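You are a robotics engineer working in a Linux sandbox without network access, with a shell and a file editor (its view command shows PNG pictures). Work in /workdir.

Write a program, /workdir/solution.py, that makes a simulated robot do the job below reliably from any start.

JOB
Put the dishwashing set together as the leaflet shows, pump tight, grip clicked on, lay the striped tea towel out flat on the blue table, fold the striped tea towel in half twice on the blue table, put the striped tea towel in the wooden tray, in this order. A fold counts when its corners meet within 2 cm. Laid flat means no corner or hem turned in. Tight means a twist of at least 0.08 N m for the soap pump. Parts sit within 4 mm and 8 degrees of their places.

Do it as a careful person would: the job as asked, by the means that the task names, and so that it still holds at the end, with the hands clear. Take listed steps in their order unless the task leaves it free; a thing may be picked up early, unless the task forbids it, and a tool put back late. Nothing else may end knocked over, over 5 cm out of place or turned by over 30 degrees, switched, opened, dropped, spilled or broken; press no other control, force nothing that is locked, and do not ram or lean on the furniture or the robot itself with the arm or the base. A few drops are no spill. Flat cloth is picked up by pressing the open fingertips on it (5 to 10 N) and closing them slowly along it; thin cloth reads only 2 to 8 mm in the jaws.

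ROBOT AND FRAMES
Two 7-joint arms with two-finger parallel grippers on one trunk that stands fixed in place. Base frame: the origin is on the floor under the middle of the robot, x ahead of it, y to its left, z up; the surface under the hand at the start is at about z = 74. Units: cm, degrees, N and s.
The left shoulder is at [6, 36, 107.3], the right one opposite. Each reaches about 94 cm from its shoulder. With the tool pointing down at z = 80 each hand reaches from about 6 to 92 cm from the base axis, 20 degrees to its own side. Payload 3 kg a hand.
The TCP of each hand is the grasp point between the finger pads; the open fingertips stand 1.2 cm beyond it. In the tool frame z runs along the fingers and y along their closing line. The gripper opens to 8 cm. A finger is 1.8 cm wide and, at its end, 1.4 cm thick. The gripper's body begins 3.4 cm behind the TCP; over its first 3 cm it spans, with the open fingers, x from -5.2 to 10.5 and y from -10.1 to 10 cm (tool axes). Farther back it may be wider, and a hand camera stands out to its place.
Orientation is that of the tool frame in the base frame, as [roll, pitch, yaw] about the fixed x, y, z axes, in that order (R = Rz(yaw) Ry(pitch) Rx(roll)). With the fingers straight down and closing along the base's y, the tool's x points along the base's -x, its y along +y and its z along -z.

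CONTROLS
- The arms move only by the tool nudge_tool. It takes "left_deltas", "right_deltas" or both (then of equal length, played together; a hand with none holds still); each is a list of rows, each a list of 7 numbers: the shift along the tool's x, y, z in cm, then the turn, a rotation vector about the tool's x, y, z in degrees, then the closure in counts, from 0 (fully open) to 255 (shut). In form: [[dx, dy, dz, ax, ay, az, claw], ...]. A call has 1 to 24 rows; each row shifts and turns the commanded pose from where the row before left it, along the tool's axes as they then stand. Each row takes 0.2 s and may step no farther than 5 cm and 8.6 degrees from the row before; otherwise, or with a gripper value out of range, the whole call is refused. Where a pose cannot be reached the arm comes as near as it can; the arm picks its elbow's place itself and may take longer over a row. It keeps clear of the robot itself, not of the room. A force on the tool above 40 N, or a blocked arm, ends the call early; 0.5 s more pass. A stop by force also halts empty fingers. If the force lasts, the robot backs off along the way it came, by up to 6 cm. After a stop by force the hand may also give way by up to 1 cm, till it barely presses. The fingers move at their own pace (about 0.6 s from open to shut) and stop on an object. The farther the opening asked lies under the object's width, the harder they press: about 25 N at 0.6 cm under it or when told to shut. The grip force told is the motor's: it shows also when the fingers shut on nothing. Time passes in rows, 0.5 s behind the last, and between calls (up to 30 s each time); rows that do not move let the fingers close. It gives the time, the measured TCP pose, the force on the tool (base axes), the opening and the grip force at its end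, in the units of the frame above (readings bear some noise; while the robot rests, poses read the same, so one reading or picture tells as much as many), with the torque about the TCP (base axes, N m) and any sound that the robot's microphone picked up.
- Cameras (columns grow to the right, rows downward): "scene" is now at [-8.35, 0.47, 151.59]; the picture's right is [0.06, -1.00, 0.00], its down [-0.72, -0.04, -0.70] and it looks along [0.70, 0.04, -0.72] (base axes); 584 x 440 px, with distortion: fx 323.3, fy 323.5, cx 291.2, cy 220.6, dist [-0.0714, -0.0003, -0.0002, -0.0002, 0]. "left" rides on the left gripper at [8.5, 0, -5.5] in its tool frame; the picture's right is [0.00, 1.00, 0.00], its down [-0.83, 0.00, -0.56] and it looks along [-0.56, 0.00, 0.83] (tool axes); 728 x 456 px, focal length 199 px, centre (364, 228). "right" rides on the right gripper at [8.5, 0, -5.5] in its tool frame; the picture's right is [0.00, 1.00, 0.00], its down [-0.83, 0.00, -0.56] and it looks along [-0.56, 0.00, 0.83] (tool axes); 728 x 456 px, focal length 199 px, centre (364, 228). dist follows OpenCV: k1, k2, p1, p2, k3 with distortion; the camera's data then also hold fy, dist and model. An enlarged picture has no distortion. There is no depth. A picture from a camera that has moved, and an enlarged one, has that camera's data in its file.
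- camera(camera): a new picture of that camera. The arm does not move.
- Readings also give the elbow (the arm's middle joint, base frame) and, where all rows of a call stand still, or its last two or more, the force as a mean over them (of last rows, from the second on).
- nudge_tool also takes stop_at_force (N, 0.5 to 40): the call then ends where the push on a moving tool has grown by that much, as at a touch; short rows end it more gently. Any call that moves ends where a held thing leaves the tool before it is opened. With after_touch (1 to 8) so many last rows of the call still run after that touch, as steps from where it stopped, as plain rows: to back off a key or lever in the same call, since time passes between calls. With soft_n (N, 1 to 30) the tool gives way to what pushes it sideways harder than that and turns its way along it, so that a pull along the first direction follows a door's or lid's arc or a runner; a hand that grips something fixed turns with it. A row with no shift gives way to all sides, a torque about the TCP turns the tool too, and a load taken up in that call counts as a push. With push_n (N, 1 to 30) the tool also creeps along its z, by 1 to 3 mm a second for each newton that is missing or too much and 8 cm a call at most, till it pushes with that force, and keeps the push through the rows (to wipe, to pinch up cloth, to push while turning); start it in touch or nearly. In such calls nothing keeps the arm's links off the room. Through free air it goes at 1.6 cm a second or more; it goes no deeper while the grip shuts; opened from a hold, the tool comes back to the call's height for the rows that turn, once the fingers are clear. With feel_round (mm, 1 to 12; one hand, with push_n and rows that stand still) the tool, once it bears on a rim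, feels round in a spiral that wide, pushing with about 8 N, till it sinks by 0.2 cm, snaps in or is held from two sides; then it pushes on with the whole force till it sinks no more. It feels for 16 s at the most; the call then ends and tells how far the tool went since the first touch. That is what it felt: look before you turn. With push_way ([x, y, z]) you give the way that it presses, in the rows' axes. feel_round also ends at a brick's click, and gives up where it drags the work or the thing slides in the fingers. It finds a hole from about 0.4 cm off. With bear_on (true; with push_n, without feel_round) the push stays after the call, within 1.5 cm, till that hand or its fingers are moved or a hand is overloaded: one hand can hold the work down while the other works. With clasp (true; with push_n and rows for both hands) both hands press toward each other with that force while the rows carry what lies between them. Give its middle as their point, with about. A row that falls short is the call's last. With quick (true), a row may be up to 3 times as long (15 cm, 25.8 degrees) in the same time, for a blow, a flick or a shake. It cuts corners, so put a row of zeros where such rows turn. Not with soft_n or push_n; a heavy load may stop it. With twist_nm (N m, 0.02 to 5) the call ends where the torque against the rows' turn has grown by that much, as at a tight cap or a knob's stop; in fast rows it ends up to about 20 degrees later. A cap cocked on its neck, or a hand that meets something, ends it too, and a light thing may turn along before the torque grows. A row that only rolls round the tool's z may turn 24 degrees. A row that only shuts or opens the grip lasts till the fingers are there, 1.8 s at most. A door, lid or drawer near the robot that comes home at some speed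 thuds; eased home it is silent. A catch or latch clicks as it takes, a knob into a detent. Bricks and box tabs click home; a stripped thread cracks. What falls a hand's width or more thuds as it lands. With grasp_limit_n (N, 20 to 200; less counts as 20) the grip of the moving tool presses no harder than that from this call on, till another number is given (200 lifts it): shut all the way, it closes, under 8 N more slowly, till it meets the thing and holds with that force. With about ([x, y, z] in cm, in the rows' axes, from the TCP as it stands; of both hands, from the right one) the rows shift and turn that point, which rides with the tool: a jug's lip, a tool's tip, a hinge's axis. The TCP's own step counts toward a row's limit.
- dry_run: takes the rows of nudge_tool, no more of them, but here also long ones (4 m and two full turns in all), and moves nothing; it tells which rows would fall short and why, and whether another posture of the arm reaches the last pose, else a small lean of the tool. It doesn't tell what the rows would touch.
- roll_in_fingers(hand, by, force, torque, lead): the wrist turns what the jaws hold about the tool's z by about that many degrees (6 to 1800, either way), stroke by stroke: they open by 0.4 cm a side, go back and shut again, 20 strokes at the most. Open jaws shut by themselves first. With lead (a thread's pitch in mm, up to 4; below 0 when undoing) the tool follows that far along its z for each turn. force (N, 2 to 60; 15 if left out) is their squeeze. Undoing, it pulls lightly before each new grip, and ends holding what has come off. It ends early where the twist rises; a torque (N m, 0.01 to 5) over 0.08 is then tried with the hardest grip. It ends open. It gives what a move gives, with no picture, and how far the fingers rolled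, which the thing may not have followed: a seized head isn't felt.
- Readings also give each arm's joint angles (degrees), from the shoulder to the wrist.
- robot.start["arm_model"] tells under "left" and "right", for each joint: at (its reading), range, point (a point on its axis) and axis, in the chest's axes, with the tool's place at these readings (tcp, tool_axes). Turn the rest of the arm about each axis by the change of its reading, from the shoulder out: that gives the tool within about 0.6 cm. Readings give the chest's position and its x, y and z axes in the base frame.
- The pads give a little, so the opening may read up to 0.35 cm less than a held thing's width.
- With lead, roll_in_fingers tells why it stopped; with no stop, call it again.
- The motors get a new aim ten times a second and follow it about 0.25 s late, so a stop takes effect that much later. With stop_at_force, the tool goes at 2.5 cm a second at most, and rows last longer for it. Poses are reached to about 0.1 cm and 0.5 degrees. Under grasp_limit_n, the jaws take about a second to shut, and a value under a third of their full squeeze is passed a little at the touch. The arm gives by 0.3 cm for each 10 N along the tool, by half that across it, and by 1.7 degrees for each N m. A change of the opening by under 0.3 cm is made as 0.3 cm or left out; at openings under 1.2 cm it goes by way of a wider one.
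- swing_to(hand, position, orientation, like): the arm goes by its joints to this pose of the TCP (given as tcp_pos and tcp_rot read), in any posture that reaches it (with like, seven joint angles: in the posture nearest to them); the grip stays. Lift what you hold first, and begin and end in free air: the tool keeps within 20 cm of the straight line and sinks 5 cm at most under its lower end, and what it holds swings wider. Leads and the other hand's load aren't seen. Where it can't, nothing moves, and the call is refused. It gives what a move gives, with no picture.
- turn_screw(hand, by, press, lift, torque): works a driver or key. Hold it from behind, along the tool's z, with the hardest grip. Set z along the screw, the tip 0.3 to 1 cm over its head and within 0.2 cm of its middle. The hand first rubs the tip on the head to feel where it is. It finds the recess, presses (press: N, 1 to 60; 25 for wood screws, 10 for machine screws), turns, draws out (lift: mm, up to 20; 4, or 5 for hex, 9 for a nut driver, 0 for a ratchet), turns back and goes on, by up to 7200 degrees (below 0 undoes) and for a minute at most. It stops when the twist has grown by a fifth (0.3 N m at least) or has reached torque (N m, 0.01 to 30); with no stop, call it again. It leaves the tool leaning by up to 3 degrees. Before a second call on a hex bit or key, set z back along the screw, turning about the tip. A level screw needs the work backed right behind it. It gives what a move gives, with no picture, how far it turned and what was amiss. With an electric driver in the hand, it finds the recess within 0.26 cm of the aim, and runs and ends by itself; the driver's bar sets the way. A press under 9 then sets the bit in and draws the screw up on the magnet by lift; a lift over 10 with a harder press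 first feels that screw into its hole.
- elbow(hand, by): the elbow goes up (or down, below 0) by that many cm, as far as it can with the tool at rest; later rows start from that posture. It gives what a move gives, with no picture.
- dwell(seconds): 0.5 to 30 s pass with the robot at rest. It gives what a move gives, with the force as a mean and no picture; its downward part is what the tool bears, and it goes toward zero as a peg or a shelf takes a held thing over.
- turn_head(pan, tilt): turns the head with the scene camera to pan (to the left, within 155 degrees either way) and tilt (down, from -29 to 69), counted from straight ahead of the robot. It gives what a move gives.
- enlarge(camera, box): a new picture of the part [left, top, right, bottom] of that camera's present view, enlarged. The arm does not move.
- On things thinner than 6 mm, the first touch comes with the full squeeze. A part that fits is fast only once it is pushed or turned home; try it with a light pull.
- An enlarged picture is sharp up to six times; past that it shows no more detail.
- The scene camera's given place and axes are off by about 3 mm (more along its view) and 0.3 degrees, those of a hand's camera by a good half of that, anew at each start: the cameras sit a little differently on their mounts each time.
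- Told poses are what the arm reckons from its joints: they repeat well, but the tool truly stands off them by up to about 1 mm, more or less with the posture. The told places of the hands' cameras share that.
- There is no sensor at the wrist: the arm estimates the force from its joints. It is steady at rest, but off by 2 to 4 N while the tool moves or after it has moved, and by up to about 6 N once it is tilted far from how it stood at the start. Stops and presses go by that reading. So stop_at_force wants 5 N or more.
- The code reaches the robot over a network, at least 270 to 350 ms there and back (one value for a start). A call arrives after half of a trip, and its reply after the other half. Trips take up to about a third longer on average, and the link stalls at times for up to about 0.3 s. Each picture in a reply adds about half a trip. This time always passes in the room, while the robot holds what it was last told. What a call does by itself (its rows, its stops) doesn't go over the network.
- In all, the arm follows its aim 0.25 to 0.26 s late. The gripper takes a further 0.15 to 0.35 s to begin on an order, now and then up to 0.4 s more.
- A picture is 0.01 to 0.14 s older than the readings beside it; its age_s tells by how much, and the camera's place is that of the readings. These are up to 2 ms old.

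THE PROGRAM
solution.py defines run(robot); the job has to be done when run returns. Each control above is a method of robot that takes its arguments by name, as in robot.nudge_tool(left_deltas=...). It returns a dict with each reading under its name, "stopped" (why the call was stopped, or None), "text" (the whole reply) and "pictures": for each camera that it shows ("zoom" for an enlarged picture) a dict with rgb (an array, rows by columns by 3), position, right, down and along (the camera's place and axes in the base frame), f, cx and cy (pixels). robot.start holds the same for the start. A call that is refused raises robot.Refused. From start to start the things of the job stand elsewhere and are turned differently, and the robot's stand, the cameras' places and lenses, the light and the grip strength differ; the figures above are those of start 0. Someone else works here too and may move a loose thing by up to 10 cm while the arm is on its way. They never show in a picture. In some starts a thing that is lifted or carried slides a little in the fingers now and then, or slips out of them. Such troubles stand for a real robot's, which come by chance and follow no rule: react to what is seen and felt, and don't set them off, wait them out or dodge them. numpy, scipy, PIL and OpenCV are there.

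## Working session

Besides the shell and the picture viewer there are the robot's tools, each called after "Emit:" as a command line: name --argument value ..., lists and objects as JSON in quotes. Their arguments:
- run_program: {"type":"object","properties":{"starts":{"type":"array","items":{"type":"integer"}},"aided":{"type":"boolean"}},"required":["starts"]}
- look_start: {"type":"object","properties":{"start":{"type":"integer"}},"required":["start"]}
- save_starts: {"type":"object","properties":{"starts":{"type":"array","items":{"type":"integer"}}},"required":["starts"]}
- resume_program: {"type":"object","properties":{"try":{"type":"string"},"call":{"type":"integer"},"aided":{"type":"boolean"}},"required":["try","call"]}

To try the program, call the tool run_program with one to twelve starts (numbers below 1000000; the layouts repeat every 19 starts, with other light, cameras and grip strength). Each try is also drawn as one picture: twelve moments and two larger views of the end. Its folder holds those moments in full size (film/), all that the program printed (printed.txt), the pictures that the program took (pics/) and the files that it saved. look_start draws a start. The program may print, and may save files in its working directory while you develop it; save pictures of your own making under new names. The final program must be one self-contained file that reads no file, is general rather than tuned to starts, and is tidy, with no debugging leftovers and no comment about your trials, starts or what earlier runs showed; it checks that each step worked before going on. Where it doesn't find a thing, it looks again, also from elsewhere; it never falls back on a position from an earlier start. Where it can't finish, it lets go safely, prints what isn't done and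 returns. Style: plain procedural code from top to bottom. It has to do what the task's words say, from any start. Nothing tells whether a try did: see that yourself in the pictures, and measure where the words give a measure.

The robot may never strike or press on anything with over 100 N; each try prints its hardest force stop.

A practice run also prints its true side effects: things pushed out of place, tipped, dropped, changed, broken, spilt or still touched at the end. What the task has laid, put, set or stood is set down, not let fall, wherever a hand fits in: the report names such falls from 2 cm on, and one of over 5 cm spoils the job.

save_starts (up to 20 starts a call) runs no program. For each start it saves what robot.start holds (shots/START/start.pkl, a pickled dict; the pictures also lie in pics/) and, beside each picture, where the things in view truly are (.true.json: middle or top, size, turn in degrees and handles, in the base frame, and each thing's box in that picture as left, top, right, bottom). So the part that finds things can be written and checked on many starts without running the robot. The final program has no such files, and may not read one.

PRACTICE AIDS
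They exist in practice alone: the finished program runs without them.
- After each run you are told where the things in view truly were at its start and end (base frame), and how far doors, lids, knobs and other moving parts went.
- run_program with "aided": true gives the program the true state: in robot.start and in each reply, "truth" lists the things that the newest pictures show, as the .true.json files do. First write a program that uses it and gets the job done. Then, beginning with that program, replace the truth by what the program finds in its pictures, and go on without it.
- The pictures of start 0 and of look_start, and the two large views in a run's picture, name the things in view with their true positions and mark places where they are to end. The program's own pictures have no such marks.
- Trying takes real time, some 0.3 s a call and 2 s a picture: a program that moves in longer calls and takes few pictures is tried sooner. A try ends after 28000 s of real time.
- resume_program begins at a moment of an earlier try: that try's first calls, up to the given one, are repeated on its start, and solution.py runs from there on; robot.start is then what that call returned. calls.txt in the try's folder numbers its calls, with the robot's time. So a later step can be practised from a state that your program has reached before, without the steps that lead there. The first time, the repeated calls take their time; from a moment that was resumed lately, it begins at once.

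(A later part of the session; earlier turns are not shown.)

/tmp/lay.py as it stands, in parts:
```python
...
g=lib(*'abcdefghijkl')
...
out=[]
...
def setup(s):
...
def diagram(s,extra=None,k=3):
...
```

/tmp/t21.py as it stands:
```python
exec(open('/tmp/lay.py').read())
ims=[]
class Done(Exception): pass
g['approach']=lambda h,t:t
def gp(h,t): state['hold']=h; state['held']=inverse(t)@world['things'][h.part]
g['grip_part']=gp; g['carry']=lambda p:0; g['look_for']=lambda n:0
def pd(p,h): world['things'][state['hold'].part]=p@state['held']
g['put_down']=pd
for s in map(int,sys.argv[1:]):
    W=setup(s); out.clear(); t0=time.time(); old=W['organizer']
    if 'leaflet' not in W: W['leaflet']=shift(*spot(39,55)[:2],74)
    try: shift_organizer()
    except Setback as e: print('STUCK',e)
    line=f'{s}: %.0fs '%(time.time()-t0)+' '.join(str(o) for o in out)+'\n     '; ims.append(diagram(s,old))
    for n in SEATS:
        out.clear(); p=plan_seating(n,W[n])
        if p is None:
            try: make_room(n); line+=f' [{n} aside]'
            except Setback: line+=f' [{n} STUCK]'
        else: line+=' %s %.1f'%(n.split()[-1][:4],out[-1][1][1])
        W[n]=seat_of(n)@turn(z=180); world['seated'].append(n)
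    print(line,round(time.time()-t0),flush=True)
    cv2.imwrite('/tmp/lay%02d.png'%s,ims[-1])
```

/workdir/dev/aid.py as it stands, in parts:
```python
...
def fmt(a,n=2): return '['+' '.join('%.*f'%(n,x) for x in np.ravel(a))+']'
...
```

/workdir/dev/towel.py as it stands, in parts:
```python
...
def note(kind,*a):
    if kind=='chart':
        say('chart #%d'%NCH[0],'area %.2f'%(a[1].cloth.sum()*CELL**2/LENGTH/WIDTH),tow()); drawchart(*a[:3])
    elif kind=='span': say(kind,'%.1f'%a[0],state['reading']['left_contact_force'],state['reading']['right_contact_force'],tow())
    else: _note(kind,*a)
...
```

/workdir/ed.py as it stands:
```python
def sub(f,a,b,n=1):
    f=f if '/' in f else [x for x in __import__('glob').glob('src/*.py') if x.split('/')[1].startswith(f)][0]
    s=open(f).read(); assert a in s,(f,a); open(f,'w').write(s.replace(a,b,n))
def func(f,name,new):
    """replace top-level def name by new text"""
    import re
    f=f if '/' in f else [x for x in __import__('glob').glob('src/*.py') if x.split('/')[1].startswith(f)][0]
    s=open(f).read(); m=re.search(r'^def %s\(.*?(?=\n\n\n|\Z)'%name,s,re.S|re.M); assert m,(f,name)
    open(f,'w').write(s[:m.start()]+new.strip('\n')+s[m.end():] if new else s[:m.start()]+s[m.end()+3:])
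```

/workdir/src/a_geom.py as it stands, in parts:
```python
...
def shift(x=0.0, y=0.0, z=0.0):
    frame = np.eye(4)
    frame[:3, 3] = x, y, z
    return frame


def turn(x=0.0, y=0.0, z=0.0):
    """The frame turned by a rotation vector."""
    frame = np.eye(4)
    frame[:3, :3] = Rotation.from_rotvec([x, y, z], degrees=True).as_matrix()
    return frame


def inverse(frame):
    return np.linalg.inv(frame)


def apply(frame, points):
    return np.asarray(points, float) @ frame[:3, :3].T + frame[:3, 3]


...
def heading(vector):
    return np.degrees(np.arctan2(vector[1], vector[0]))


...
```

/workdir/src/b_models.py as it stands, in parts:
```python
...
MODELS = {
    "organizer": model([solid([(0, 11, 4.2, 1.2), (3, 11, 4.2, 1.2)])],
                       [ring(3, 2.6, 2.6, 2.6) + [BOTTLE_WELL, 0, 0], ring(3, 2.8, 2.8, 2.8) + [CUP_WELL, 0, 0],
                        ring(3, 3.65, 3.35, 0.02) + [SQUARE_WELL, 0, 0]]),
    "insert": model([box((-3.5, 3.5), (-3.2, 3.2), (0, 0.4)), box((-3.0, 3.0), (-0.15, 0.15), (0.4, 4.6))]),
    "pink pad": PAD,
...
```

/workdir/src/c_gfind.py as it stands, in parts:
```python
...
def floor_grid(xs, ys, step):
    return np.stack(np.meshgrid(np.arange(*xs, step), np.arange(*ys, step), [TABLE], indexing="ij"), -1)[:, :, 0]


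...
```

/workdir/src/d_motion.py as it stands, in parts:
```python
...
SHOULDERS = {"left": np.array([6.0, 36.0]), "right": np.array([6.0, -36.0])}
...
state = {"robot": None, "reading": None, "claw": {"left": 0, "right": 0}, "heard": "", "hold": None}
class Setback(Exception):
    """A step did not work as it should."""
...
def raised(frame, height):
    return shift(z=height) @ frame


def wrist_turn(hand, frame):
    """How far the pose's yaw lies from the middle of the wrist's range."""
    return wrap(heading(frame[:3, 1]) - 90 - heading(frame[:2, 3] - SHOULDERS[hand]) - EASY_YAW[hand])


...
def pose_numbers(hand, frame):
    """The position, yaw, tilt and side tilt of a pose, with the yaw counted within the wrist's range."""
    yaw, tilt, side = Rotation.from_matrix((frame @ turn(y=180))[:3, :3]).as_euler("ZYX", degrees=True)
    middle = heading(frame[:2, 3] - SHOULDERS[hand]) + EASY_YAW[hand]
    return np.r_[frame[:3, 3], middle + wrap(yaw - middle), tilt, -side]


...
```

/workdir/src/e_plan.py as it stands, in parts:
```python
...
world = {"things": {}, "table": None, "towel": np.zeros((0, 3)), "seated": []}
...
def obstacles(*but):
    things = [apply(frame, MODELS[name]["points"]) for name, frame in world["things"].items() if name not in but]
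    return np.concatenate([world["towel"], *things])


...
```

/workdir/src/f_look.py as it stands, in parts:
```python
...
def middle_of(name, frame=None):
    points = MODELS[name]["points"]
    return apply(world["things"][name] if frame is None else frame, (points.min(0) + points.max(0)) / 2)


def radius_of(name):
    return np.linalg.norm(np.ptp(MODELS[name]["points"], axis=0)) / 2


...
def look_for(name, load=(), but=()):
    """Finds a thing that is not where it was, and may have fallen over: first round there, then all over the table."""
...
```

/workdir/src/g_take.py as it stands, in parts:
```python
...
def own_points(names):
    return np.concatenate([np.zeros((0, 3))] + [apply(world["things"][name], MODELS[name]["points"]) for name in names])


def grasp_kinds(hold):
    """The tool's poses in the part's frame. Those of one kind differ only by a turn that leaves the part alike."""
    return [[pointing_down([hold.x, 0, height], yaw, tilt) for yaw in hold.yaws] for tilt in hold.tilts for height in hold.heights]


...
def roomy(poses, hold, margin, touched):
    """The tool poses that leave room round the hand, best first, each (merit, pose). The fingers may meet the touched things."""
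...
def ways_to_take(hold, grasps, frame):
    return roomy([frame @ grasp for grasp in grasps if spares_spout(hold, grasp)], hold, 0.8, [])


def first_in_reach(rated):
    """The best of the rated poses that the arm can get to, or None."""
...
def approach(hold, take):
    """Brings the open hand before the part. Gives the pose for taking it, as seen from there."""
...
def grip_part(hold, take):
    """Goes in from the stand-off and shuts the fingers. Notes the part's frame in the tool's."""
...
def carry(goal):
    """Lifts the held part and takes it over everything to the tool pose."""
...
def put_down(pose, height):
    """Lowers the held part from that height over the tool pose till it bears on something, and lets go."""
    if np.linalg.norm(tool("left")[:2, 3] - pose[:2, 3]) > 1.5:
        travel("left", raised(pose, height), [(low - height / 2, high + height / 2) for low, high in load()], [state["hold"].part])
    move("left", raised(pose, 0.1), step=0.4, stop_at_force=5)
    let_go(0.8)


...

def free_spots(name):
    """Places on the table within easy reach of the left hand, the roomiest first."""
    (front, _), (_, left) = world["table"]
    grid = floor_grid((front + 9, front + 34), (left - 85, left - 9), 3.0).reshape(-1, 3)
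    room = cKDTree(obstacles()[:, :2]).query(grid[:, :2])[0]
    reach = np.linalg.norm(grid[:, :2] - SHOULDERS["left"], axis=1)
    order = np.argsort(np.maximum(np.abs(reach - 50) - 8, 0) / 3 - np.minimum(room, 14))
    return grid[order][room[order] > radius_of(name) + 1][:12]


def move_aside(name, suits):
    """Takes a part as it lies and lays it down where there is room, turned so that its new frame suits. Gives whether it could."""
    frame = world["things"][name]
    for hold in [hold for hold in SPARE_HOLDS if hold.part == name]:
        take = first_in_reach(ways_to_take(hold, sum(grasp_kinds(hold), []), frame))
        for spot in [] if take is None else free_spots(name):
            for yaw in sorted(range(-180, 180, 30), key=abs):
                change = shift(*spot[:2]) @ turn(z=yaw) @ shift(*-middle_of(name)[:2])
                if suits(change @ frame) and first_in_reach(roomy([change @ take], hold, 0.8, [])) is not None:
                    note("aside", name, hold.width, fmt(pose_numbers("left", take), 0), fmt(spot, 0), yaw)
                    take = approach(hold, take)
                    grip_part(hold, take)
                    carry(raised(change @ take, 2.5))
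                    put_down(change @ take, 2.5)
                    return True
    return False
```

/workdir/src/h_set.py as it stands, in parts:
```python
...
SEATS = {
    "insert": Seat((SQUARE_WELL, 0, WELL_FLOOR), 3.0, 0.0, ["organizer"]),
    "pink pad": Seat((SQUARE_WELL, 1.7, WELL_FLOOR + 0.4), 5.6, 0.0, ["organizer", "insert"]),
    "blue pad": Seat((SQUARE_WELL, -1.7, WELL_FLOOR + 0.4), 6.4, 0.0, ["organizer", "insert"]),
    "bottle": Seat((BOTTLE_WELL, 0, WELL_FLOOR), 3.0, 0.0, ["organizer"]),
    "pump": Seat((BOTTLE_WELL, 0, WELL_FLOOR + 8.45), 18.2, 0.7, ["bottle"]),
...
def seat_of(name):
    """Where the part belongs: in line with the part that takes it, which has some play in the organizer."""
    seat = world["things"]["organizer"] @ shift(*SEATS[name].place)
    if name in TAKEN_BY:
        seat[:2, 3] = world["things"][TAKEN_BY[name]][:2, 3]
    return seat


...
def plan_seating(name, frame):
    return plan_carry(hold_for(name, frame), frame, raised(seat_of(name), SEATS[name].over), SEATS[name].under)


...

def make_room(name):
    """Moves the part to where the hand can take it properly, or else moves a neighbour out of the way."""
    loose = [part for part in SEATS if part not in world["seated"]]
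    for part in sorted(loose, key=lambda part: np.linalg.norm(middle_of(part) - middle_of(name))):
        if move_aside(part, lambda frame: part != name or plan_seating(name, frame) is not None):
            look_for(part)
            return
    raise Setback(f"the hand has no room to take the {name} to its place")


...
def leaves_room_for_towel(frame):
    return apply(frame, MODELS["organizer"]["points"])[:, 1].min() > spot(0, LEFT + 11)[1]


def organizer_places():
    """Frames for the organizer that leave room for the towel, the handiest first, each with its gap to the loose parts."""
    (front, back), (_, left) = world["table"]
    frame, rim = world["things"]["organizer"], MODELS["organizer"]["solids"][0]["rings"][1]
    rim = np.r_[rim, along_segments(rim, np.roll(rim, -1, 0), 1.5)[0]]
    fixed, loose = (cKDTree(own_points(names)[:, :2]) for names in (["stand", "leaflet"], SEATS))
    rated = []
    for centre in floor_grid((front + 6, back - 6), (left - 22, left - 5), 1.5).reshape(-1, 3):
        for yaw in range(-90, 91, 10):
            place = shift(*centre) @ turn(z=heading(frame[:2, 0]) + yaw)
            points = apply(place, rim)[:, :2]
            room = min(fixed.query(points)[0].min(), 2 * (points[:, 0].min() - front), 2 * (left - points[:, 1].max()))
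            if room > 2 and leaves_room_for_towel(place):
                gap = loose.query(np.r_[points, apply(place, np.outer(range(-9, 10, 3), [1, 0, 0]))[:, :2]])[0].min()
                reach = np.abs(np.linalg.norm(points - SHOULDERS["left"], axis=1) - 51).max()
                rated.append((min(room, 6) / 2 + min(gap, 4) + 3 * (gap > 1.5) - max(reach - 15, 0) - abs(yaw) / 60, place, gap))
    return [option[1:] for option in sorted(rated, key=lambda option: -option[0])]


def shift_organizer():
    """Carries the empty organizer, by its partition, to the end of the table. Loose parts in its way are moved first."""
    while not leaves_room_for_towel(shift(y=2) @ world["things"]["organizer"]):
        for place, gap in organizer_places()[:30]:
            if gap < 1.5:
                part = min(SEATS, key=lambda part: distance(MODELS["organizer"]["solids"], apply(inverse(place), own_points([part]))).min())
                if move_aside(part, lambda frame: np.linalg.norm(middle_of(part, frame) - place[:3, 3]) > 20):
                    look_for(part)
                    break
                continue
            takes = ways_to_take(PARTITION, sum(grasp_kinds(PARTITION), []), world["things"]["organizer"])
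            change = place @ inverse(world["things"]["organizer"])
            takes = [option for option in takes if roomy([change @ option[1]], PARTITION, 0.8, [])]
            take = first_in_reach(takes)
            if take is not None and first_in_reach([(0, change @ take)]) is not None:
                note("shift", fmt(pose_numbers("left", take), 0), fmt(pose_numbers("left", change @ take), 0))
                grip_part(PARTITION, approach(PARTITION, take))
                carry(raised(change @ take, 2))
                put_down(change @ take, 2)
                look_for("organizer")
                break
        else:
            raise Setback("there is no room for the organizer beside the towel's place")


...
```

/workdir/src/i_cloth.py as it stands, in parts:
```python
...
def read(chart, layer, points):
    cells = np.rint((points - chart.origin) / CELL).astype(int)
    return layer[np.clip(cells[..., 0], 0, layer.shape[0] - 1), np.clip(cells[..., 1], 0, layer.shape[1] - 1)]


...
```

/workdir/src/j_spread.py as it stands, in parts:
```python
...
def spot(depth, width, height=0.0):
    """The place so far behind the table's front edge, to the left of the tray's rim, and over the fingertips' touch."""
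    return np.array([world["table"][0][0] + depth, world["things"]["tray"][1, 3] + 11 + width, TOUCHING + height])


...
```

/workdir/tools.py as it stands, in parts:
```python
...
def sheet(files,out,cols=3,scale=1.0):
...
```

View /workdir/v.png

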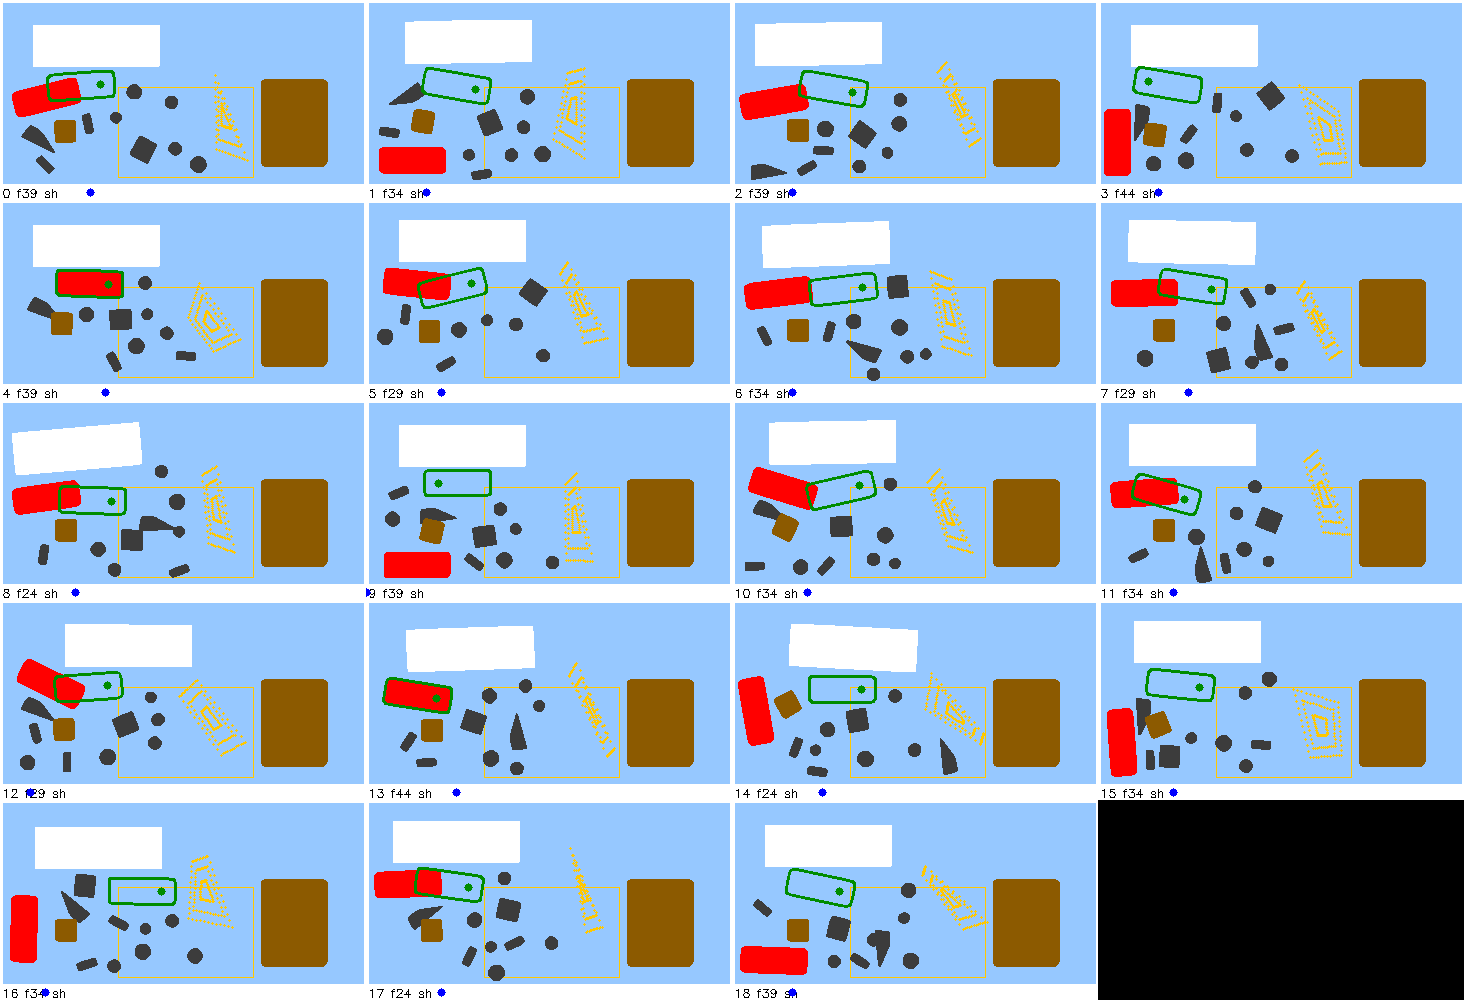

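```bash
cd /workdir && python - <<'EOF'
from ed import *
func('h_set','organizer_places','''def organizer_places():
    """Frames for the organizer that leave room for the towel, the handiest first, each with the loose parts in its way."""
    (front, back), (_, left) = world["table"]
    points = MODELS["organizer"]["points"]
    points = points[points[:, 2] > 2.9][::3]
    trees = {name: cKDTree(own_points([name])[:, :2]) for name in ["stand", "leaflet", *SEATS]}
    rated = []
    for centre in floor_grid((front + 7, back - 7), (left - 24, left - 6), 1.5).reshape(-1, 3):
        for yaw in range(-90, 91, 10):
            place = shift(*centre) @ turn(z=heading(world["things"]["organizer"][:2, 0]) + yaw)
            flat = apply(place, points)[:, :2]
            edge = min(flat[:, 0].min() - front, left - flat[:, 1].max())
            if edge < 2.5 or not leaves_room_for_towel(place):
                continue
            gaps = {name: tree.query(flat)[0].min() for name, tree in trees.items()}
            if min(gaps["stand"], gaps["leaflet"]) > 1.8:
                in_way = [name for name in SEATS if gaps[name] < 1.5]
                reach = np.abs(np.linalg.norm(flat - SHOULDERS["left"], axis=1) - 52).max()
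                room = np.minimum([edge, *gaps.values()], 6).sum() / 2 + min(gaps["pump"], 9) / 3
                rated.append((room - 1.5 * len(in_way) - max(reach - 16, 0) - abs(yaw) / 45, place, in_way))
    return [option[1:] for option in sorted(rated, key=lambda option: -option[0])]
''')
func('h_set','shift_organizer','''def shift_organizer():
    """Carries the empty organizer, by its partition, to the end of the table. Loose parts in its way are moved first."""
    while not leaves_room_for_towel(shift(y=2) @ world["things"]["organizer"]):
        takes, stuck = ways_to_take(PARTITION, sum(grasp_kinds(PARTITION), []), world["things"]["organizer"]), set()
        for place, in_way in organizer_places():
            if stuck & set(in_way):
                continue
            if in_way:
                if move_aside(in_way[0], lambda frame: np.linalg.norm(middle_of(in_way[0], frame) - place[:3, 3]) > 20):
                    break
                stuck.add(in_way[0])
                continue
            change = place @ inverse(world["things"]["organizer"])
            take = first_in_reach([option for option in takes if roomy([change @ option[1]], PARTITION, 0.8, [])])
            if take is not None and first_in_reach([(0, change @ take)]) is not None:
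                carry_over(PARTITION, take, change @ take)
                break
        else:
            raise Setback("there is no room for the organizer beside the towel's place")
''')
sub('g_take','''                    note("aside", name, hold.width, fmt(pose_numbers("left", take), 0), fmt(spot, 0), yaw)
                    take = approach(hold, take)
                    grip_part(hold, take)
                    carry(raised(change @ take, 2.5))
                    put_down(change @ take, 2.5)
                    return True''','''                    carry_over(hold, take, change @ take)
                    return True''')
sub('g_take','''def move_aside(name, suits):''','''def carry_over(hold, take, put):
    """Takes a part from one place on the table to another, and sees how it has come to stand."""
    note("aside", hold.part, hold.width, fmt(pose_numbers("left", take), 0), fmt(pose_numbers("left", put), 0))
    grip_part(hold, approach(hold, take))
    carry(raised(put, 2.5))
    put_down(put, 2.5)
    look_for(hold.part)


def move_aside(name, suits):''')
sub('h_set','''            look_for(part)
            return
    raise''','''            return
    raise''')
sub('g_take','''        for spot in [] if take is None else free_spots(name):''','''        for place in [] if take is None else free_spots(name):''')
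sub('g_take','''change = shift(*spot[:2]) @''','''change = shift(*place[:2]) @''')
EOF
rm -f v.png; (python /tmp/t21.py 0 1 2 3 4 5 6 7 8 9 > /tmp/o1.txt 2>&1 &  python /tmp/t21.py 10 11 12 13 14 15 16 17 18 > /tmp/o2.txt 2>&1; wait); cat /tmp/o1.txt /tmp/o2.txt | sed -e "s/('aside', //g"; python -c "
import tools,glob; tools.sheet(sorted(glob.glob('/tmp/lay??.png')),'v.png',4)"
```

```text
0: 5s ('organizer', 1.4, '[72 37 77 4 12 0]', '[70 48 77 4 12 0]'))
      inse 2.6 pad 3.4 pad 3.1 bott 3.6 pump 2.5 cup 2.3 cake 2.6 head 2.8 grip 3.2 8
1: 4s ('organizer', 1.4, '[67 24 77 -10 -0 0]', '[43 38 77 -0 -0 -0]'))
      inse 2.4 pad 2.9 pad 3.2 bott 3.6 [pump aside] cup 2.0 cake 2.5 head 2.6 grip 3.1 8
2: 5s ('organizer', 1.4, '[71 20 77 -10 12 -0]', '[68 38 77 10 12 -0]'))
      inse 2.5 pad 2.8 pad 3.3 bott 3.6 pump 2.5 cup 2.0 cake 2.7 head 2.9 grip 3.2 8
3: 5s ('organizer', 1.4, '[78 35 77 -10 -0 0]', '[77 42 77 -0 -0 -0]'))
      inse 2.6 pad 3.4 pad 3.3 bott 3.6 [pump aside] cup 2.4 cake 2.9 head 2.9 grip 3.2 8
STUCK there is no room for the organizer beside the towel's place
4: 9s ('pink pad', 6.4, '[51 60 78 -2 -0 0]', '[49 9 78 -2 -0 0]'))
      inse 2.1 pad 3.3 pad 3.4 bott 3.6 pump 2.4 cup 2.3 cake 2.4 head 2.8 grip 3.2 13
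5: 5s ('organizer', 1.4, '[62 30 77 14 12 -0]', '[64 43 77 -6 12 0]'))
      inse 3.0 pad 3.3 pad 2.7 bott 3.6 pump 3.1 cup 2.3 cake 2.6 head 2.8 grip 3.2 7
6: 4s ('organizer', 1.4, '[66 17 77 -173 12 -0]', '[66 38 77 -173 12 -0]'))
      inse 2.9 pad 3.4 pad 3.1 bott 3.6 pump 2.5 cup 2.3 cake 2.6 head 2.9 grip 3.2 7
7: 9s ('pink pad', 6.4, '[56 56 78 16 -0 -0]', '[48 4 78 16 -0 -0]')) ('organizer', 1.4, '[62 32 77 -9 0 0]', '[61 48 77 1 -0 -0]'))
      inse 2.9 pad 3.0 pad 2.9 bott 3.6 pump 2.3 cup 2.3 cake 2.6 head 2.8 grip 3.2 13
8: 9s ('cup', 5.2, '[48 53 77 -34 -15 -0]', '[52 2 77 -34 -15 -0]')) ('organizer', 1.4, '[52 28 77 -2 12 -0]', '[53 43 77 8 12 -0]'))
      inse 2.2 pad 2.6 pad 3.3 bott 3.4 pump 2.3 cup 2.3 cake 2.6 head 2.4 grip 3.2 11
9: 8s ('blue pad', 6.4, '[49 26 78 23 -15 -0]', '[70 25 78 23 -15 -0]')) ('organizer', 1.4, '[73 8 77 -0 -0 -0]', '[47 22 77 -0 -0 -0]'))
      inse 3.5 pad 3.3 pad 3.2 bott 3.6 [pump aside] cup 2.4 cake 2.9 head 2.9 grip 3.2 11
10: 4s ('organizer', 1.4, '[66 23 77 13 12 -0]', '[67 43 77 -7 12 0]'))
      inse 3.4 pad 3.5 pad 3.2 bott 3.3 [pump aside] cup 2.3 cake 2.5 head 2.8 grip 3.2 10
11: 4s ('organizer', 1.4, '[64 36 77 -16 12 -0]', '[66 43 77 4 12 -0]'))
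      inse 2.9 pad 3.0 pad 2.6 bott 3.6 [pump aside] cup 2.3 cake 2.5 head 2.8 grip 3.2 8
12: 4s ('organizer', 1.4, '[62 14 77 4 -0 -0]', '[63 27 77 -36 -0 0]'))
      inse 3.4 [pink pad aside] pad 3.0 bott 3.4 pump 1.3 cup 2.3 cake 2.5 head 2.8 grip 3.1 8
13: 0s 
      [insert aside] pad 1.8 pad 3.4 bott 3.6 pump 2.3 cup 2.3 cake 2.5 head 2.8 grip 3.2 4
14: 4s ('organizer', 1.4, '[56 27 77 -0 -0 -0]', '[69 54 77 -90 -0 -0]'))
      [insert aside] pad 2.7 pad 1.6 bott 3.5 [pump aside] cup 2.2 cake 2.7 head 2.9 grip 3.1 10
15: 9s ('pump', 0.46, '[52 47 78 -10 -33 4]', '[54 2 78 -10 -33 4]')) ('organizer', 1.4, '[67 31 77 -6 12 0]', '[68 43 77 4 12 -0]'))
      inse 2.6 pad 1.0 pad 3.3 bott 3.5 pump 1.5 cup 2.3 cake 2.6 head 2.8 grip 3.2 13
16: 9s ('bottle', 4.8, '[59 42 81 -43 0 -0]', '[44 -14 81 -43 0 -0]')) ('organizer', 1.4, '[65 2 77 -1 -0 0]', '[52 43 77 -91 -0 -0]'))
      inse 3.4 pad 3.3 pad 3.3 bott 3.6 [pump aside] cup 2.3 cake 2.7 head 2.9 grip 3.1 15
17: 5s ('organizer', 1.4, '[57 31 77 -8 0 0]', '[59 43 77 2 -0 -0]'))
      inse 2.3 pad 2.9 pad 1.3 bott 3.6 [pump aside] cup 2.0 cake 2.6 head 2.7 grip 3.1 9
18: 8s ('pink pad', 6.4, '[65 46 79 -40 -30 -0]', '[49 -15 79 -40 -30 -0]')) ('organizer', 1.4, '[71 24 77 -12 12 -0]', '[68 38 77 -2 12 -0]'))
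      [insert aside] pad 3.3 pad 3.3 bott 3.6 [pump aside] cup 2.3 cake 2.6 head 2.8 grip 3.2 12
```

View /workdir/v.png

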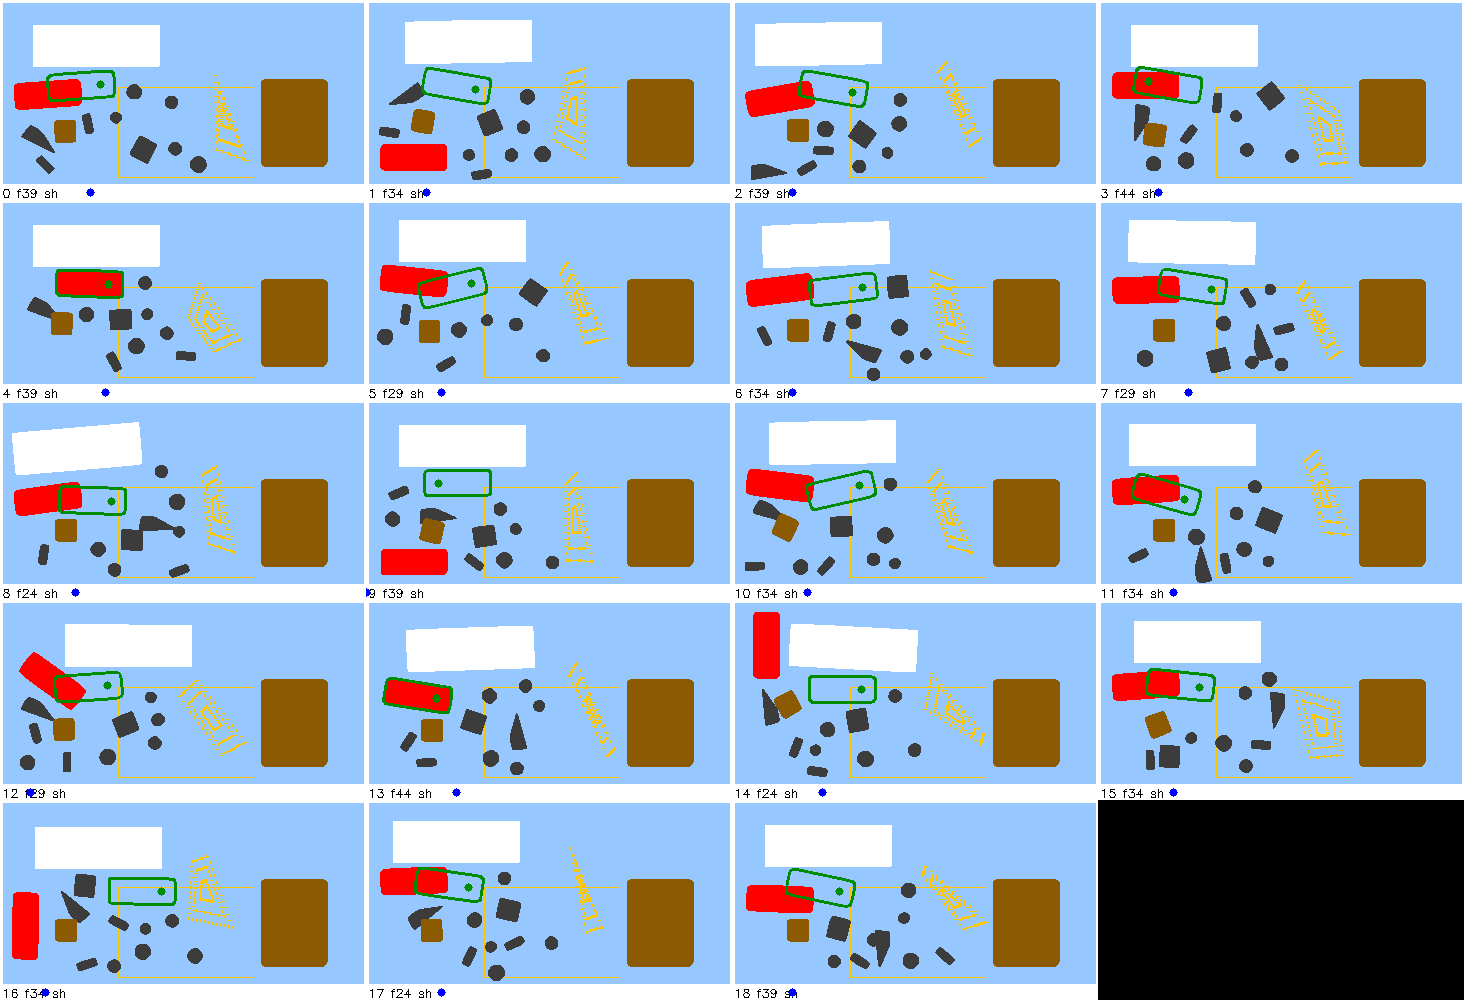

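```bash
cd /workdir && python - <<'EOF'
from ed import *
func('h_set','shift_organizer','''def shift_organizer():
    """Carries the empty organizer, by its partition, to the end of the table. Loose parts in its way are moved first."""
    for _ in range(8):
        if leaves_room_for_towel(shift(y=2) @ world["things"]["organizer"]):
            return
        takes, stuck = ways_to_take(PARTITION, sum(grasp_kinds(PARTITION), []), world["things"]["organizer"]), set()
        for place, in_way in organizer_places() if first_in_reach(takes) is not None else []:
            change = place @ inverse(world["things"]["organizer"])
            take = first_in_reach([option for option in takes if not in_way and roomy([change @ option[1]], PARTITION, 0.8, [])])
            if take is not None and first_in_reach([(0, change @ take)]) is not None:
                carry_over(PARTITION, take, change @ take)
                break
            if in_way and stuck.isdisjoint(in_way):
                if move_aside(in_way[0], lambda frame: np.linalg.norm(middle_of(in_way[0], frame) - place[:3, 3]) > 20):
                    break
                stuck.add(in_way[0])
        else:
            make_room("organizer")
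    raise Setback("there is no room for the organizer beside the towel's place")
''')
EOF
python /tmp/t21.py 4 | sed -e "s/('aside', //g"; python - <<'EOF'
exec(open('/tmp/lay.py').read())
W=setup(4); print({k:np.round(v[:2,3]).tolist() for k,v in W.items()})
EOF
```

```text
STUCK there is no room for the organizer beside the towel's place
4: 44s ('pink pad', 6.4, '[51 60 78 -2 -0 0]', '[49 9 78 -2 -0 0]')) ('bottle', 4.8, '[63 42 81 -43 -0 -0]', '[49 60 81 -43 -0 -0]')) ('insert', 0.3, '[61 31 78 -87 -0 -0]', '[49 45 78 -117 -0 -0]')) ('insert', 0.3, '[49 45 78 -117 -0 -0]', '[58 36 78 -117 -0 -0]')) ('insert', 0.3, '[58 36 78 -117 15 -0]', '[49 45 78 -117 15 -0]')) ('insert', 0.3, '[49 45 78 -117 -0 -0]', '[58 36 78 -117 -0 -0]')) ('insert', 0.3, '[58 36 78 -117 15 -0]', '[49 45 78 -117 15 -0]')) ('insert', 0.3, '[49 45 78 -117 0 -0]', '[58 36 78 -117 0 -0]'))
      inse 2.1 pad 3.3 pad 3.4 bott 3.6 pump 2.4 cup 2.3 cake 2.4 head 2.8 grip 3.2 48
{'organizer': [73.0, 41.0], 'insert': [61.0, 31.0], 'bottle': [63.0, 42.0], 'cup': [52.0, 26.0], 'cake': [73.0, 23.0], 'brush head': [56.0, 15.0], 'pump': [65.0, 56.0], 'brush grip': [63.0, 22.0], 'tray': [60.0, -27.0], 'stand': [60.0, 50.0], 'pink pad': [51.0, 60.0], 'blue pad': [47.0, 33.0]}
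```

```bash
cd /workdir && python - <<'EOF'
exec(open('/tmp/lay.py').read())
W=setup(4); W['leaflet']=shift(*spot(39,55)[:2],74)
takes=ways_to_take(PARTITION, sum(grasp_kinds(PARTITION), []), W["organizer"])
print([(round(m,1),fmt(pose_numbers('left',p),0)) for m,p in takes])
for place,iw in organizer_places()[:25]:
    ch=place@inverse(W['organizer'])
    print(fmt(place[:2,3],0),round(heading(place[:2,0])),iw,[(round(wrist_turn('left',ch@t)),len(roomy([ch@t],PARTITION,.8,[]))) for _,t in takes])
print(len(organizer_places()))
EOF
grep -h -o '"name": "leaflet".\{0,200\}' shots/4/pics/*.json runs/*_start4/*.txt 2>/dev/null | head -3; grep -h -i leaflet runs/*_start4/*.txt | head -3 | cut -c1-300
```

```text
[(np.float64(0.8), '[73 39 77 -182 12 -0]')]
[48 55] -92 ['pink pad'] [(-159, 0)]
[50 55] -92 ['pink pad'] [(-158, 0)]
[50 55] -102 ['pink pad'] [(-168, 0)]
[48 55] -82 ['pink pad'] [(-149, 0)]
[54 62] -2 ['pink pad', 'pump'] [(-75, 1)]
[56 62] -2 ['pink pad', 'pump'] [(-74, 1)]
[56 61] -2 ['pink pad', 'pump'] [(-73, 1)]
[54 62] 178 ['pink pad', 'pump'] [(103, 0)]
[56 62] 178 ['pink pad', 'pump'] [(104, 0)]
[56 61] 178 ['pink pad', 'pump'] [(105, 0)]
[56 61] -172 ['pink pad', 'pump'] [(116, 0)]
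[57 61] -2 ['pink pad', 'pump'] [(-72, 1)]
[54 61] -172 ['pink pad', 'pump'] [(115, 0)]
[57 61] 178 ['pink pad', 'pump'] [(106, 0)]
[54 61] 178 ['pink pad', 'pump'] [(105, 0)]
[69 55] -72 ['pump'] [(-132, 1)]
[54 61] -2 ['pink pad', 'pump'] [(-73, 1)]
[54 60] -162 ['pink pad', 'pump'] [(127, 0)]
[57 62] -2 ['pink pad', 'pump'] [(-73, 1)]
[57 61] -172 ['pink pad', 'pump'] [(116, 0)]
[57 61] -12 ['pink pad', 'pump'] [(-82, 0)]
[57 62] 178 ['pink pad', 'pump'] [(105, 0)]
[69 55] -82 ['pump'] [(-142, 0)]
[59 61] -2 ['pink pad', 'pump'] [(-71, 1)]
[59 61] 178 ['pink pad', 'pump'] [(107, 0)]
57
```

```bash
cd /workdir && python - <<'EOF'
from ed import *
func('h_set','shift_organizer','''def shift_organizer():
    """Carries the empty organizer, by its partition, to the end of the table. Loose parts in its way are moved first."""
    for _ in range(8):
        if leaves_room_for_towel(shift(y=2) @ world["things"]["organizer"]):
            return
        takes, stuck = ways_to_take(PARTITION, sum(grasp_kinds(PARTITION), []), world["things"]["organizer"]), set()
        for place, in_way in organizer_places():
            change = place @ inverse(world["things"]["organizer"])
            take = first_in_reach([option for option in takes if stuck.isdisjoint(in_way)
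                                   and roomy([change @ option[1]], PARTITION, 0.8, in_way)])
            if take is None or first_in_reach([(0, change @ take)]) is None:
                continue
            if not in_way:
                carry_over(PARTITION, take, change @ take)
                break
            if move_aside(in_way[0], out_of_organizers_way):
                break
            stuck.add(in_way[0])
        else:
            make_room("organizer", out_of_organizers_way)
    raise Setback("there is no room for the organizer beside the towel's place")
''')
sub('h_set','def shift_organizer():','''def out_of_organizers_way(part, frame):
    middle = middle_of(part, frame)
    return middle[1] < spot(0, LEFT + 2)[1] and np.linalg.norm(middle - middle_of("organizer")) > 17


def shift_organizer():''')
func('h_set','make_room','''def make_room(name, suits):
    """Moves the loose part that is nearest to the named one, or is that one, to a place that suits."""
    loose = [part for part in SEATS if part not in world["seated"]]
    if not any(move_aside(part, suits) for part in sorted(loose, key=lambda part: np.linalg.norm(middle_of(part) - middle_of(name)))):
        raise Setback(f"the hand has no room to take the {name} to its place")
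''')
sub('h_set','''        make_room(name)
''','''        make_room(name, lambda part, frame: plan_seating(name, frame) is not None if part == name
                  else np.linalg.norm(middle_of(part, frame) - middle_of(name)) > 16)
''')
func('g_take','free_spots','''def free_spots(name):
    """Places on the table within reach of the left hand, some way apart, the roomiest first."""
    (front, _), (_, left) = world["table"]
    grid = floor_grid((front + 7, front + 46), (left - 85, left - 8), 2.0).reshape(-1, 3)
    room = cKDTree(obstacles()[:, :2]).query(grid[:, :2])[0]
    reach = np.linalg.norm(grid[:, :2] - SHOULDERS["left"], axis=1)
    spots = []
    for index in np.argsort(np.maximum(np.abs(reach - 50) - 10, 0) / 3 - np.minimum(room, 14)):
        if room[index] > radius_of(name) + 1 and reach[index] < 76 and all(np.linalg.norm(grid[index] - other) > 3.5 for other in spots):
            spots.append(grid[index])
    return spots[:25]
''')
sub('g_take','if suits(change @ frame) and','if suits(name, change @ frame) and')
EOF
sed -i 's/try: make_room(n);/try: make_room(n,lambda part, frame: plan_seating(n, frame) is not None if part == n else np.linalg.norm(middle_of(part, frame) - middle_of(n)) > 16); line+=str(out[-1][1][0]);/' /tmp/t21.py
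rm -f v.png; (python /tmp/t21.py 0 1 2 3 4 5 6 7 8 9 > /tmp/o1.txt 2>&1 &  python /tmp/t21.py 10 11 12 13 14 15 16 17 18 > /tmp/o2.txt 2>&1; wait); cat /tmp/o1.txt /tmp/o2.txt | sed -e "s/('aside', //g"
```

```text
0: 5s ('organizer', 1.4, '[72 37 77 4 12 0]', '[70 48 77 4 12 0]'))
      inse 2.6 pad 3.4 pad 3.1 bott 3.6 pump 2.5 cup 2.3 cake 2.6 head 2.8 grip 3.2 8
1: 5s ('organizer', 1.4, '[67 24 77 -10 -0 0]', '[43 38 77 -0 -0 -0]'))
      inse 2.4 pad 2.9 pad 3.2 bott 3.6pump [pump aside] cup 2.0 cake 2.5 head 2.6 grip 3.1 9
2: 4s ('organizer', 1.4, '[71 20 77 -10 12 -0]', '[68 38 77 10 12 -0]'))
      inse 2.5 pad 2.8 pad 3.3 bott 3.6 pump 2.5 cup 2.0 cake 2.7 head 2.9 grip 3.2 8
3: 9s ('pump', 3.6, '[66 41 76 -21 27 4]', '[54 14 76 -21 27 4]')) ('organizer', 1.4, '[78 35 77 -10 12 0]', '[71 42 77 -0 12 -0]'))
      inse 3.3 pad 3.4 pad 3.3 bott 3.6 pump 2.2 cup 2.3 cake 2.6 head 2.9 grip 3.2 12
4: 14s ('pink pad', 6.4, '[51 60 78 -2 -0 0]', '[47 9 78 -2 -0 0]')) ('bottle', 4.8, '[63 42 81 -43 -0 -0]', '[71 13 81 -43 -0 -0]')) ('organizer', 1.4, '[73 39 77 -2 -0 0]', '[48 53 77 -2 -0 0]'))
      inse 2.4 pad 3.3 pad 3.5 bott 3.6 pump 2.6 cup 2.3 cake 2.5 head 2.8 grip 3.1 18
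5: 5s ('organizer', 1.4, '[62 30 77 14 12 -0]', '[64 43 77 -6 12 0]'))
      inse 3.0 pad 3.3 pad 2.7 bott 3.6 pump 3.1 cup 2.3 cake 2.6 head 2.8 grip 3.2 7
6: 4s ('organizer', 1.4, '[66 17 77 -173 12 -0]', '[66 38 77 -173 12 -0]'))
      inse 2.9 pad 3.4 pad 3.1 bott 3.6 pump 2.5 cup 2.3 cake 2.6 head 2.9 grip 3.2 8
7: 9s ('pink pad', 6.4, '[56 56 78 16 -0 -0]', '[49 4 78 16 -0 -0]')) ('organizer', 1.4, '[62 32 77 -9 0 0]', '[61 48 77 1 -0 -0]'))
      inse 2.9 pad 2.9 pad 2.9 bott 3.6 pump 2.3 cup 2.3 cake 2.6 head 2.8 grip 3.2 13
8: 9s ('cup', 5.2, '[48 53 77 -34 -15 -0]', '[52 1 77 -34 -15 -0]')) ('organizer', 1.4, '[52 28 77 -2 12 -0]', '[53 43 77 8 12 -0]'))
      inse 2.2 pad 2.6 pad 3.3 bott 3.4 pump 2.3 cup 2.3 cake 2.6 head 2.4 grip 3.2 12
9: 9s ('blue pad', 6.4, '[49 26 78 23 -15 -0]', '[47 -18 78 23 -15 -0]')) ('organizer', 1.4, '[73 8 77 -0 -0 -0]', '[47 22 77 -0 -0 -0]'))
      inse 3.5 pad 3.3 pad 3.0 bott 3.6pump [pump aside] cup 2.4 cake 2.9 head 2.9 grip 3.2 12
10: 4s ('organizer', 1.4, '[66 23 77 13 12 -0]', '[67 43 77 -7 12 0]'))
      inse 3.4 pad 3.5 pad 3.2 bott 3.3brush head [pump aside] cup 2.3 cake 2.5 head 2.8 grip 3.2 10
11: 4s ('organizer', 1.4, '[64 36 77 -16 12 -0]', '[66 43 77 4 12 -0]'))
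      inse 2.9 pad 3.0 pad 2.6 bott 3.6pump [pump aside] cup 2.3 cake 2.5 head 2.8 grip 3.2 8
12: 4s ('organizer', 1.4, '[62 14 77 4 -0 -0]', '[63 27 77 -36 -0 0]'))
      inse 3.4pink pad [pink pad aside] pad 3.0 bott 3.4 pump 1.3 cup 2.3 cake 2.5 head 2.8 grip 3.1 8
13: 0s 
     insert [insert aside] pad 1.8 pad 3.4 bott 3.6 pump 2.3 cup 2.3 cake 2.5 head 2.8 grip 3.2 4
14: 4s ('organizer', 1.4, '[56 27 77 -0 -0 -0]', '[69 54 77 -90 -0 -0]'))
     insert [insert aside] pad 2.7 pad 1.6 bott 3.5pump [pump aside] cup 2.2 cake 2.7 head 2.9 grip 3.1 9
15: 9s ('pump', 0.46, '[52 47 78 -10 -33 4]', '[53 3 78 -10 -33 4]')) ('organizer', 1.4, '[67 31 77 -6 12 0]', '[68 43 77 4 12 -0]'))
      inse 2.6 pad 1.0 pad 3.3 bott 3.5 pump 1.5 cup 2.3 cake 2.6 head 2.8 grip 3.2 13
16: 10s ('bottle', 4.8, '[59 42 81 -43 0 -0]', '[42 -13 81 -43 0 -0]')) ('organizer', 1.4, '[65 2 77 -1 -0 0]', '[52 43 77 -91 -0 -0]'))
      inse 3.4 pad 3.3 pad 3.3 bott 3.6pump [pump aside] cup 2.3 cake 2.7 head 2.9 grip 3.1 16
17: 5s ('organizer', 1.4, '[57 31 77 -8 0 0]', '[59 43 77 2 -0 -0]'))
      inse 2.3 pad 2.9 pad 1.3 bott 3.6pump [pump aside] cup 2.0 cake 2.6 head 2.7 grip 3.1 9
18: 9s ('pink pad', 6.4, '[65 46 79 -40 -30 -0]', '[47 -18 79 -40 -30 -0]')) ('organizer', 1.4, '[71 24 77 -12 12 -0]', '[68 38 77 -2 12 -0]'))
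     insert [insert aside] pad 3.3 pad 3.3 bott 3.6pump [pump aside] cup 2.3 cake 2.6 head 2.8 grip 3.2 13
```

```bash
cd /workdir && cat > /tmp/t21.py <<'EOF'
exec(open('/tmp/lay.py').read())
ims=[]
g['approach']=lambda h,t:t
def gp(h,t): state['hold']=h; state['held']=inverse(t)@world['things'][h.part]
g['grip_part']=gp; g['carry']=lambda p:0; g['look_for']=lambda n:0
def pd(p,h): world['things'][state['hold'].part]=p@state['held']
g['put_down']=pd
for s in map(int,sys.argv[1:]):
    W=setup(s); out.clear(); t0=time.time(); old=W['organizer']
    if 'leaflet' not in W: W['leaflet']=shift(*spot(39,55)[:2],74)
    try: shift_organizer()
    except Setback as e: print('STUCK',e)
    line=f'{s}: '+' '.join(o[1][0] for o in out)+' |'; ims.append(diagram(s,old))
    for n in SEATS:
        for k in range(4):
            out.clear(); p=plan_seating(n,W[n])
            if p: line+=' %s %.1f'%(n.split()[-1][:4],out[-1][1][1]); break
            try: make_room(n,lambda part, frame: plan_seating(n, frame) is not None if part == n else np.linalg.norm(middle_of(part, frame) - middle_of(n)) > 16); line+=' <%s>'%out[-1][1][0]
            except Setback: line+=f' [{n} STUCK]'
        else: line+=f' [{n} NEVER]'
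        W[n]=seat_of(n)@turn(z=180); world['seated'].append(n)
    print(line,round(time.time()-t0),flush=True)
    cv2.imwrite('/tmp/lay%02d.png'%s,ims[-1])
EOF
(python /tmp/t21.py 1 9 10 11 12 > /tmp/o1.txt 2>&1 &  python /tmp/t21.py 13 14 16 17 18 > /tmp/o2.txt 2>&1; wait); cat /tmp/o1.txt /tmp/o2.txt
```

```text
1: organizer | inse 2.4 pad 2.9 pad 3.2 bott 3.6 <pump> pump 2.8 cup 2.0 cake 2.5 head 2.6 grip 3.1 10
9: blue pad organizer | inse 3.5 pad 3.3 pad 3.0 bott 3.6 <pump> pump 2.0 cup 2.4 cake 2.9 head 2.9 grip 3.2 13
10: organizer | inse 3.4 pad 3.5 pad 3.2 bott 3.3 <brush head> <brush head> <brush head> <brush head> [pump NEVER] cup 2.3 cake 2.5 head 2.8 grip 3.2 19
11: organizer | inse 2.9 pad 3.0 pad 2.6 bott 3.6 <pump> pump 2.5 cup 2.3 cake 2.5 head 2.8 grip 3.2 9
12: organizer | inse 3.4 <pink pad> pad 3.5 pad 3.0 bott 3.4 pump 1.3 cup 2.3 cake 2.5 head 2.8 grip 3.1 8
13:  | <insert> inse 2.4 pad 1.8 pad 3.4 bott 3.6 pump 2.3 cup 2.3 cake 2.5 head 2.8 grip 3.2 4
14: organizer | <insert> inse 3.4 pad 2.7 pad 1.6 bott 3.5 <pump> pump 2.0 cup 2.2 cake 2.7 head 2.9 grip 3.1 11
16: bottle organizer | inse 3.4 pad 3.3 pad 3.3 bott 3.6 <pump> pump 2.7 cup 2.3 cake 2.7 head 2.9 grip 3.1 16
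17: organizer | inse 2.3 pad 2.9 pad 1.3 bott 3.6 <pump> pump 2.3 cup 2.0 cake 2.6 head 2.7 grip 3.1 9
18: pink pad organizer | <insert> inse 2.5 pad 3.3 pad 3.3 bott 3.6 <pump> pump 2.5 cup 2.3 cake 2.6 head 2.8 grip 3.2 13
```

```bash
cd /workdir && python - <<'EOF'
from ed import *
sub('h_set','if gaps[name] < 1.5]','if gaps[name] < (4.5 if name == "pump" else 1.5)]')
EOF
(python /tmp/t21.py 0 1 2 3 4 5 6 7 8 9 > /tmp/o1.txt 2>&1 &  python /tmp/t21.py 10 11 12 13 14 15 16 17 18 > /tmp/o2.txt 2>&1; wait); cat /tmp/o1.txt /tmp/o2.txt
```

```text
Still running in the background as job /tmp/bash_jobs.1000/232efc2234ee (pid 5058).
```

```bash
cat /tmp/o1.txt /tmp/o2.txt; kill -- -$(cat /tmp/bash_jobs.1000/232efc2234ee/pid)
```

```text
0: organizer | inse 2.6 pad 3.4 pad 3.1 bott 3.6 pump 2.5 cup 2.3 cake 2.6 head 2.8 grip 3.2 7
1: organizer | inse 2.4 pad 2.9 pad 3.2 bott 3.6 <pump> pump 2.8 cup 2.0 cake 2.5 head 2.6 grip 3.1 9
2: organizer | inse 2.5 pad 2.8 pad 3.3 bott 3.6 pump 2.5 cup 2.0 cake 2.7 head 2.9 grip 3.2 8
3: pump organizer | inse 3.3 pad 3.4 pad 3.3 bott 3.6 pump 2.2 cup 2.3 cake 2.6 head 2.9 grip 3.2 11
4: pink pad bottle organizer | inse 2.4 pad 3.3 pad 3.5 bott 3.6 pump 2.6 cup 2.3 cake 2.5 head 2.8 grip 3.1 18
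5: organizer | inse 3.0 pad 3.3 pad 2.7 bott 3.6 pump 3.1 cup 2.3 cake 2.6 head 2.8 grip 3.2 8
6: organizer | inse 2.9 pad 3.4 pad 3.1 bott 3.6 pump 2.5 cup 2.3 cake 2.6 head 2.9 grip 3.2 7
7: pink pad organizer | inse 2.9 pad 2.9 pad 2.9 bott 3.6 pump 2.3 cup 2.3 cake 2.6 head 2.8 grip 3.2 13
8: cup organizer | inse 2.2 pad 2.6 pad 3.3 bott 3.4 pump 2.3 cup 2.3 cake 2.6 head 2.4 grip 3.2 13
9: blue pad organizer | inse 3.5 pad 3.3 pad 3.0 bott 3.6 <pump> pump 2.0 cup 2.4 cake 2.9 head 2.9 grip 3.2 14
10: pump organizer | inse 2.8 pad 3.4 pad 3.2 bott 3.3 pump 2.3 cup 2.3 cake 2.5 head 2.8 grip 3.2 11
11: organizer | inse 2.9 pad 3.0 pad 2.6 bott 3.6 <pump> pump 2.5 cup 2.3 cake 2.5 head 2.8 grip 3.2 8
12: organizer | inse 3.4 <pink pad> pad 3.5 pad 3.0 bott 3.4 pump 1.7 cup 2.3 cake 2.5 head 2.8 grip 3.1 7
13:  | <insert> inse 2.4 pad 1.8 pad 3.4 bott 3.6 pump 2.3 cup 2.3 cake 2.5 head 2.8 grip 3.2 3
```

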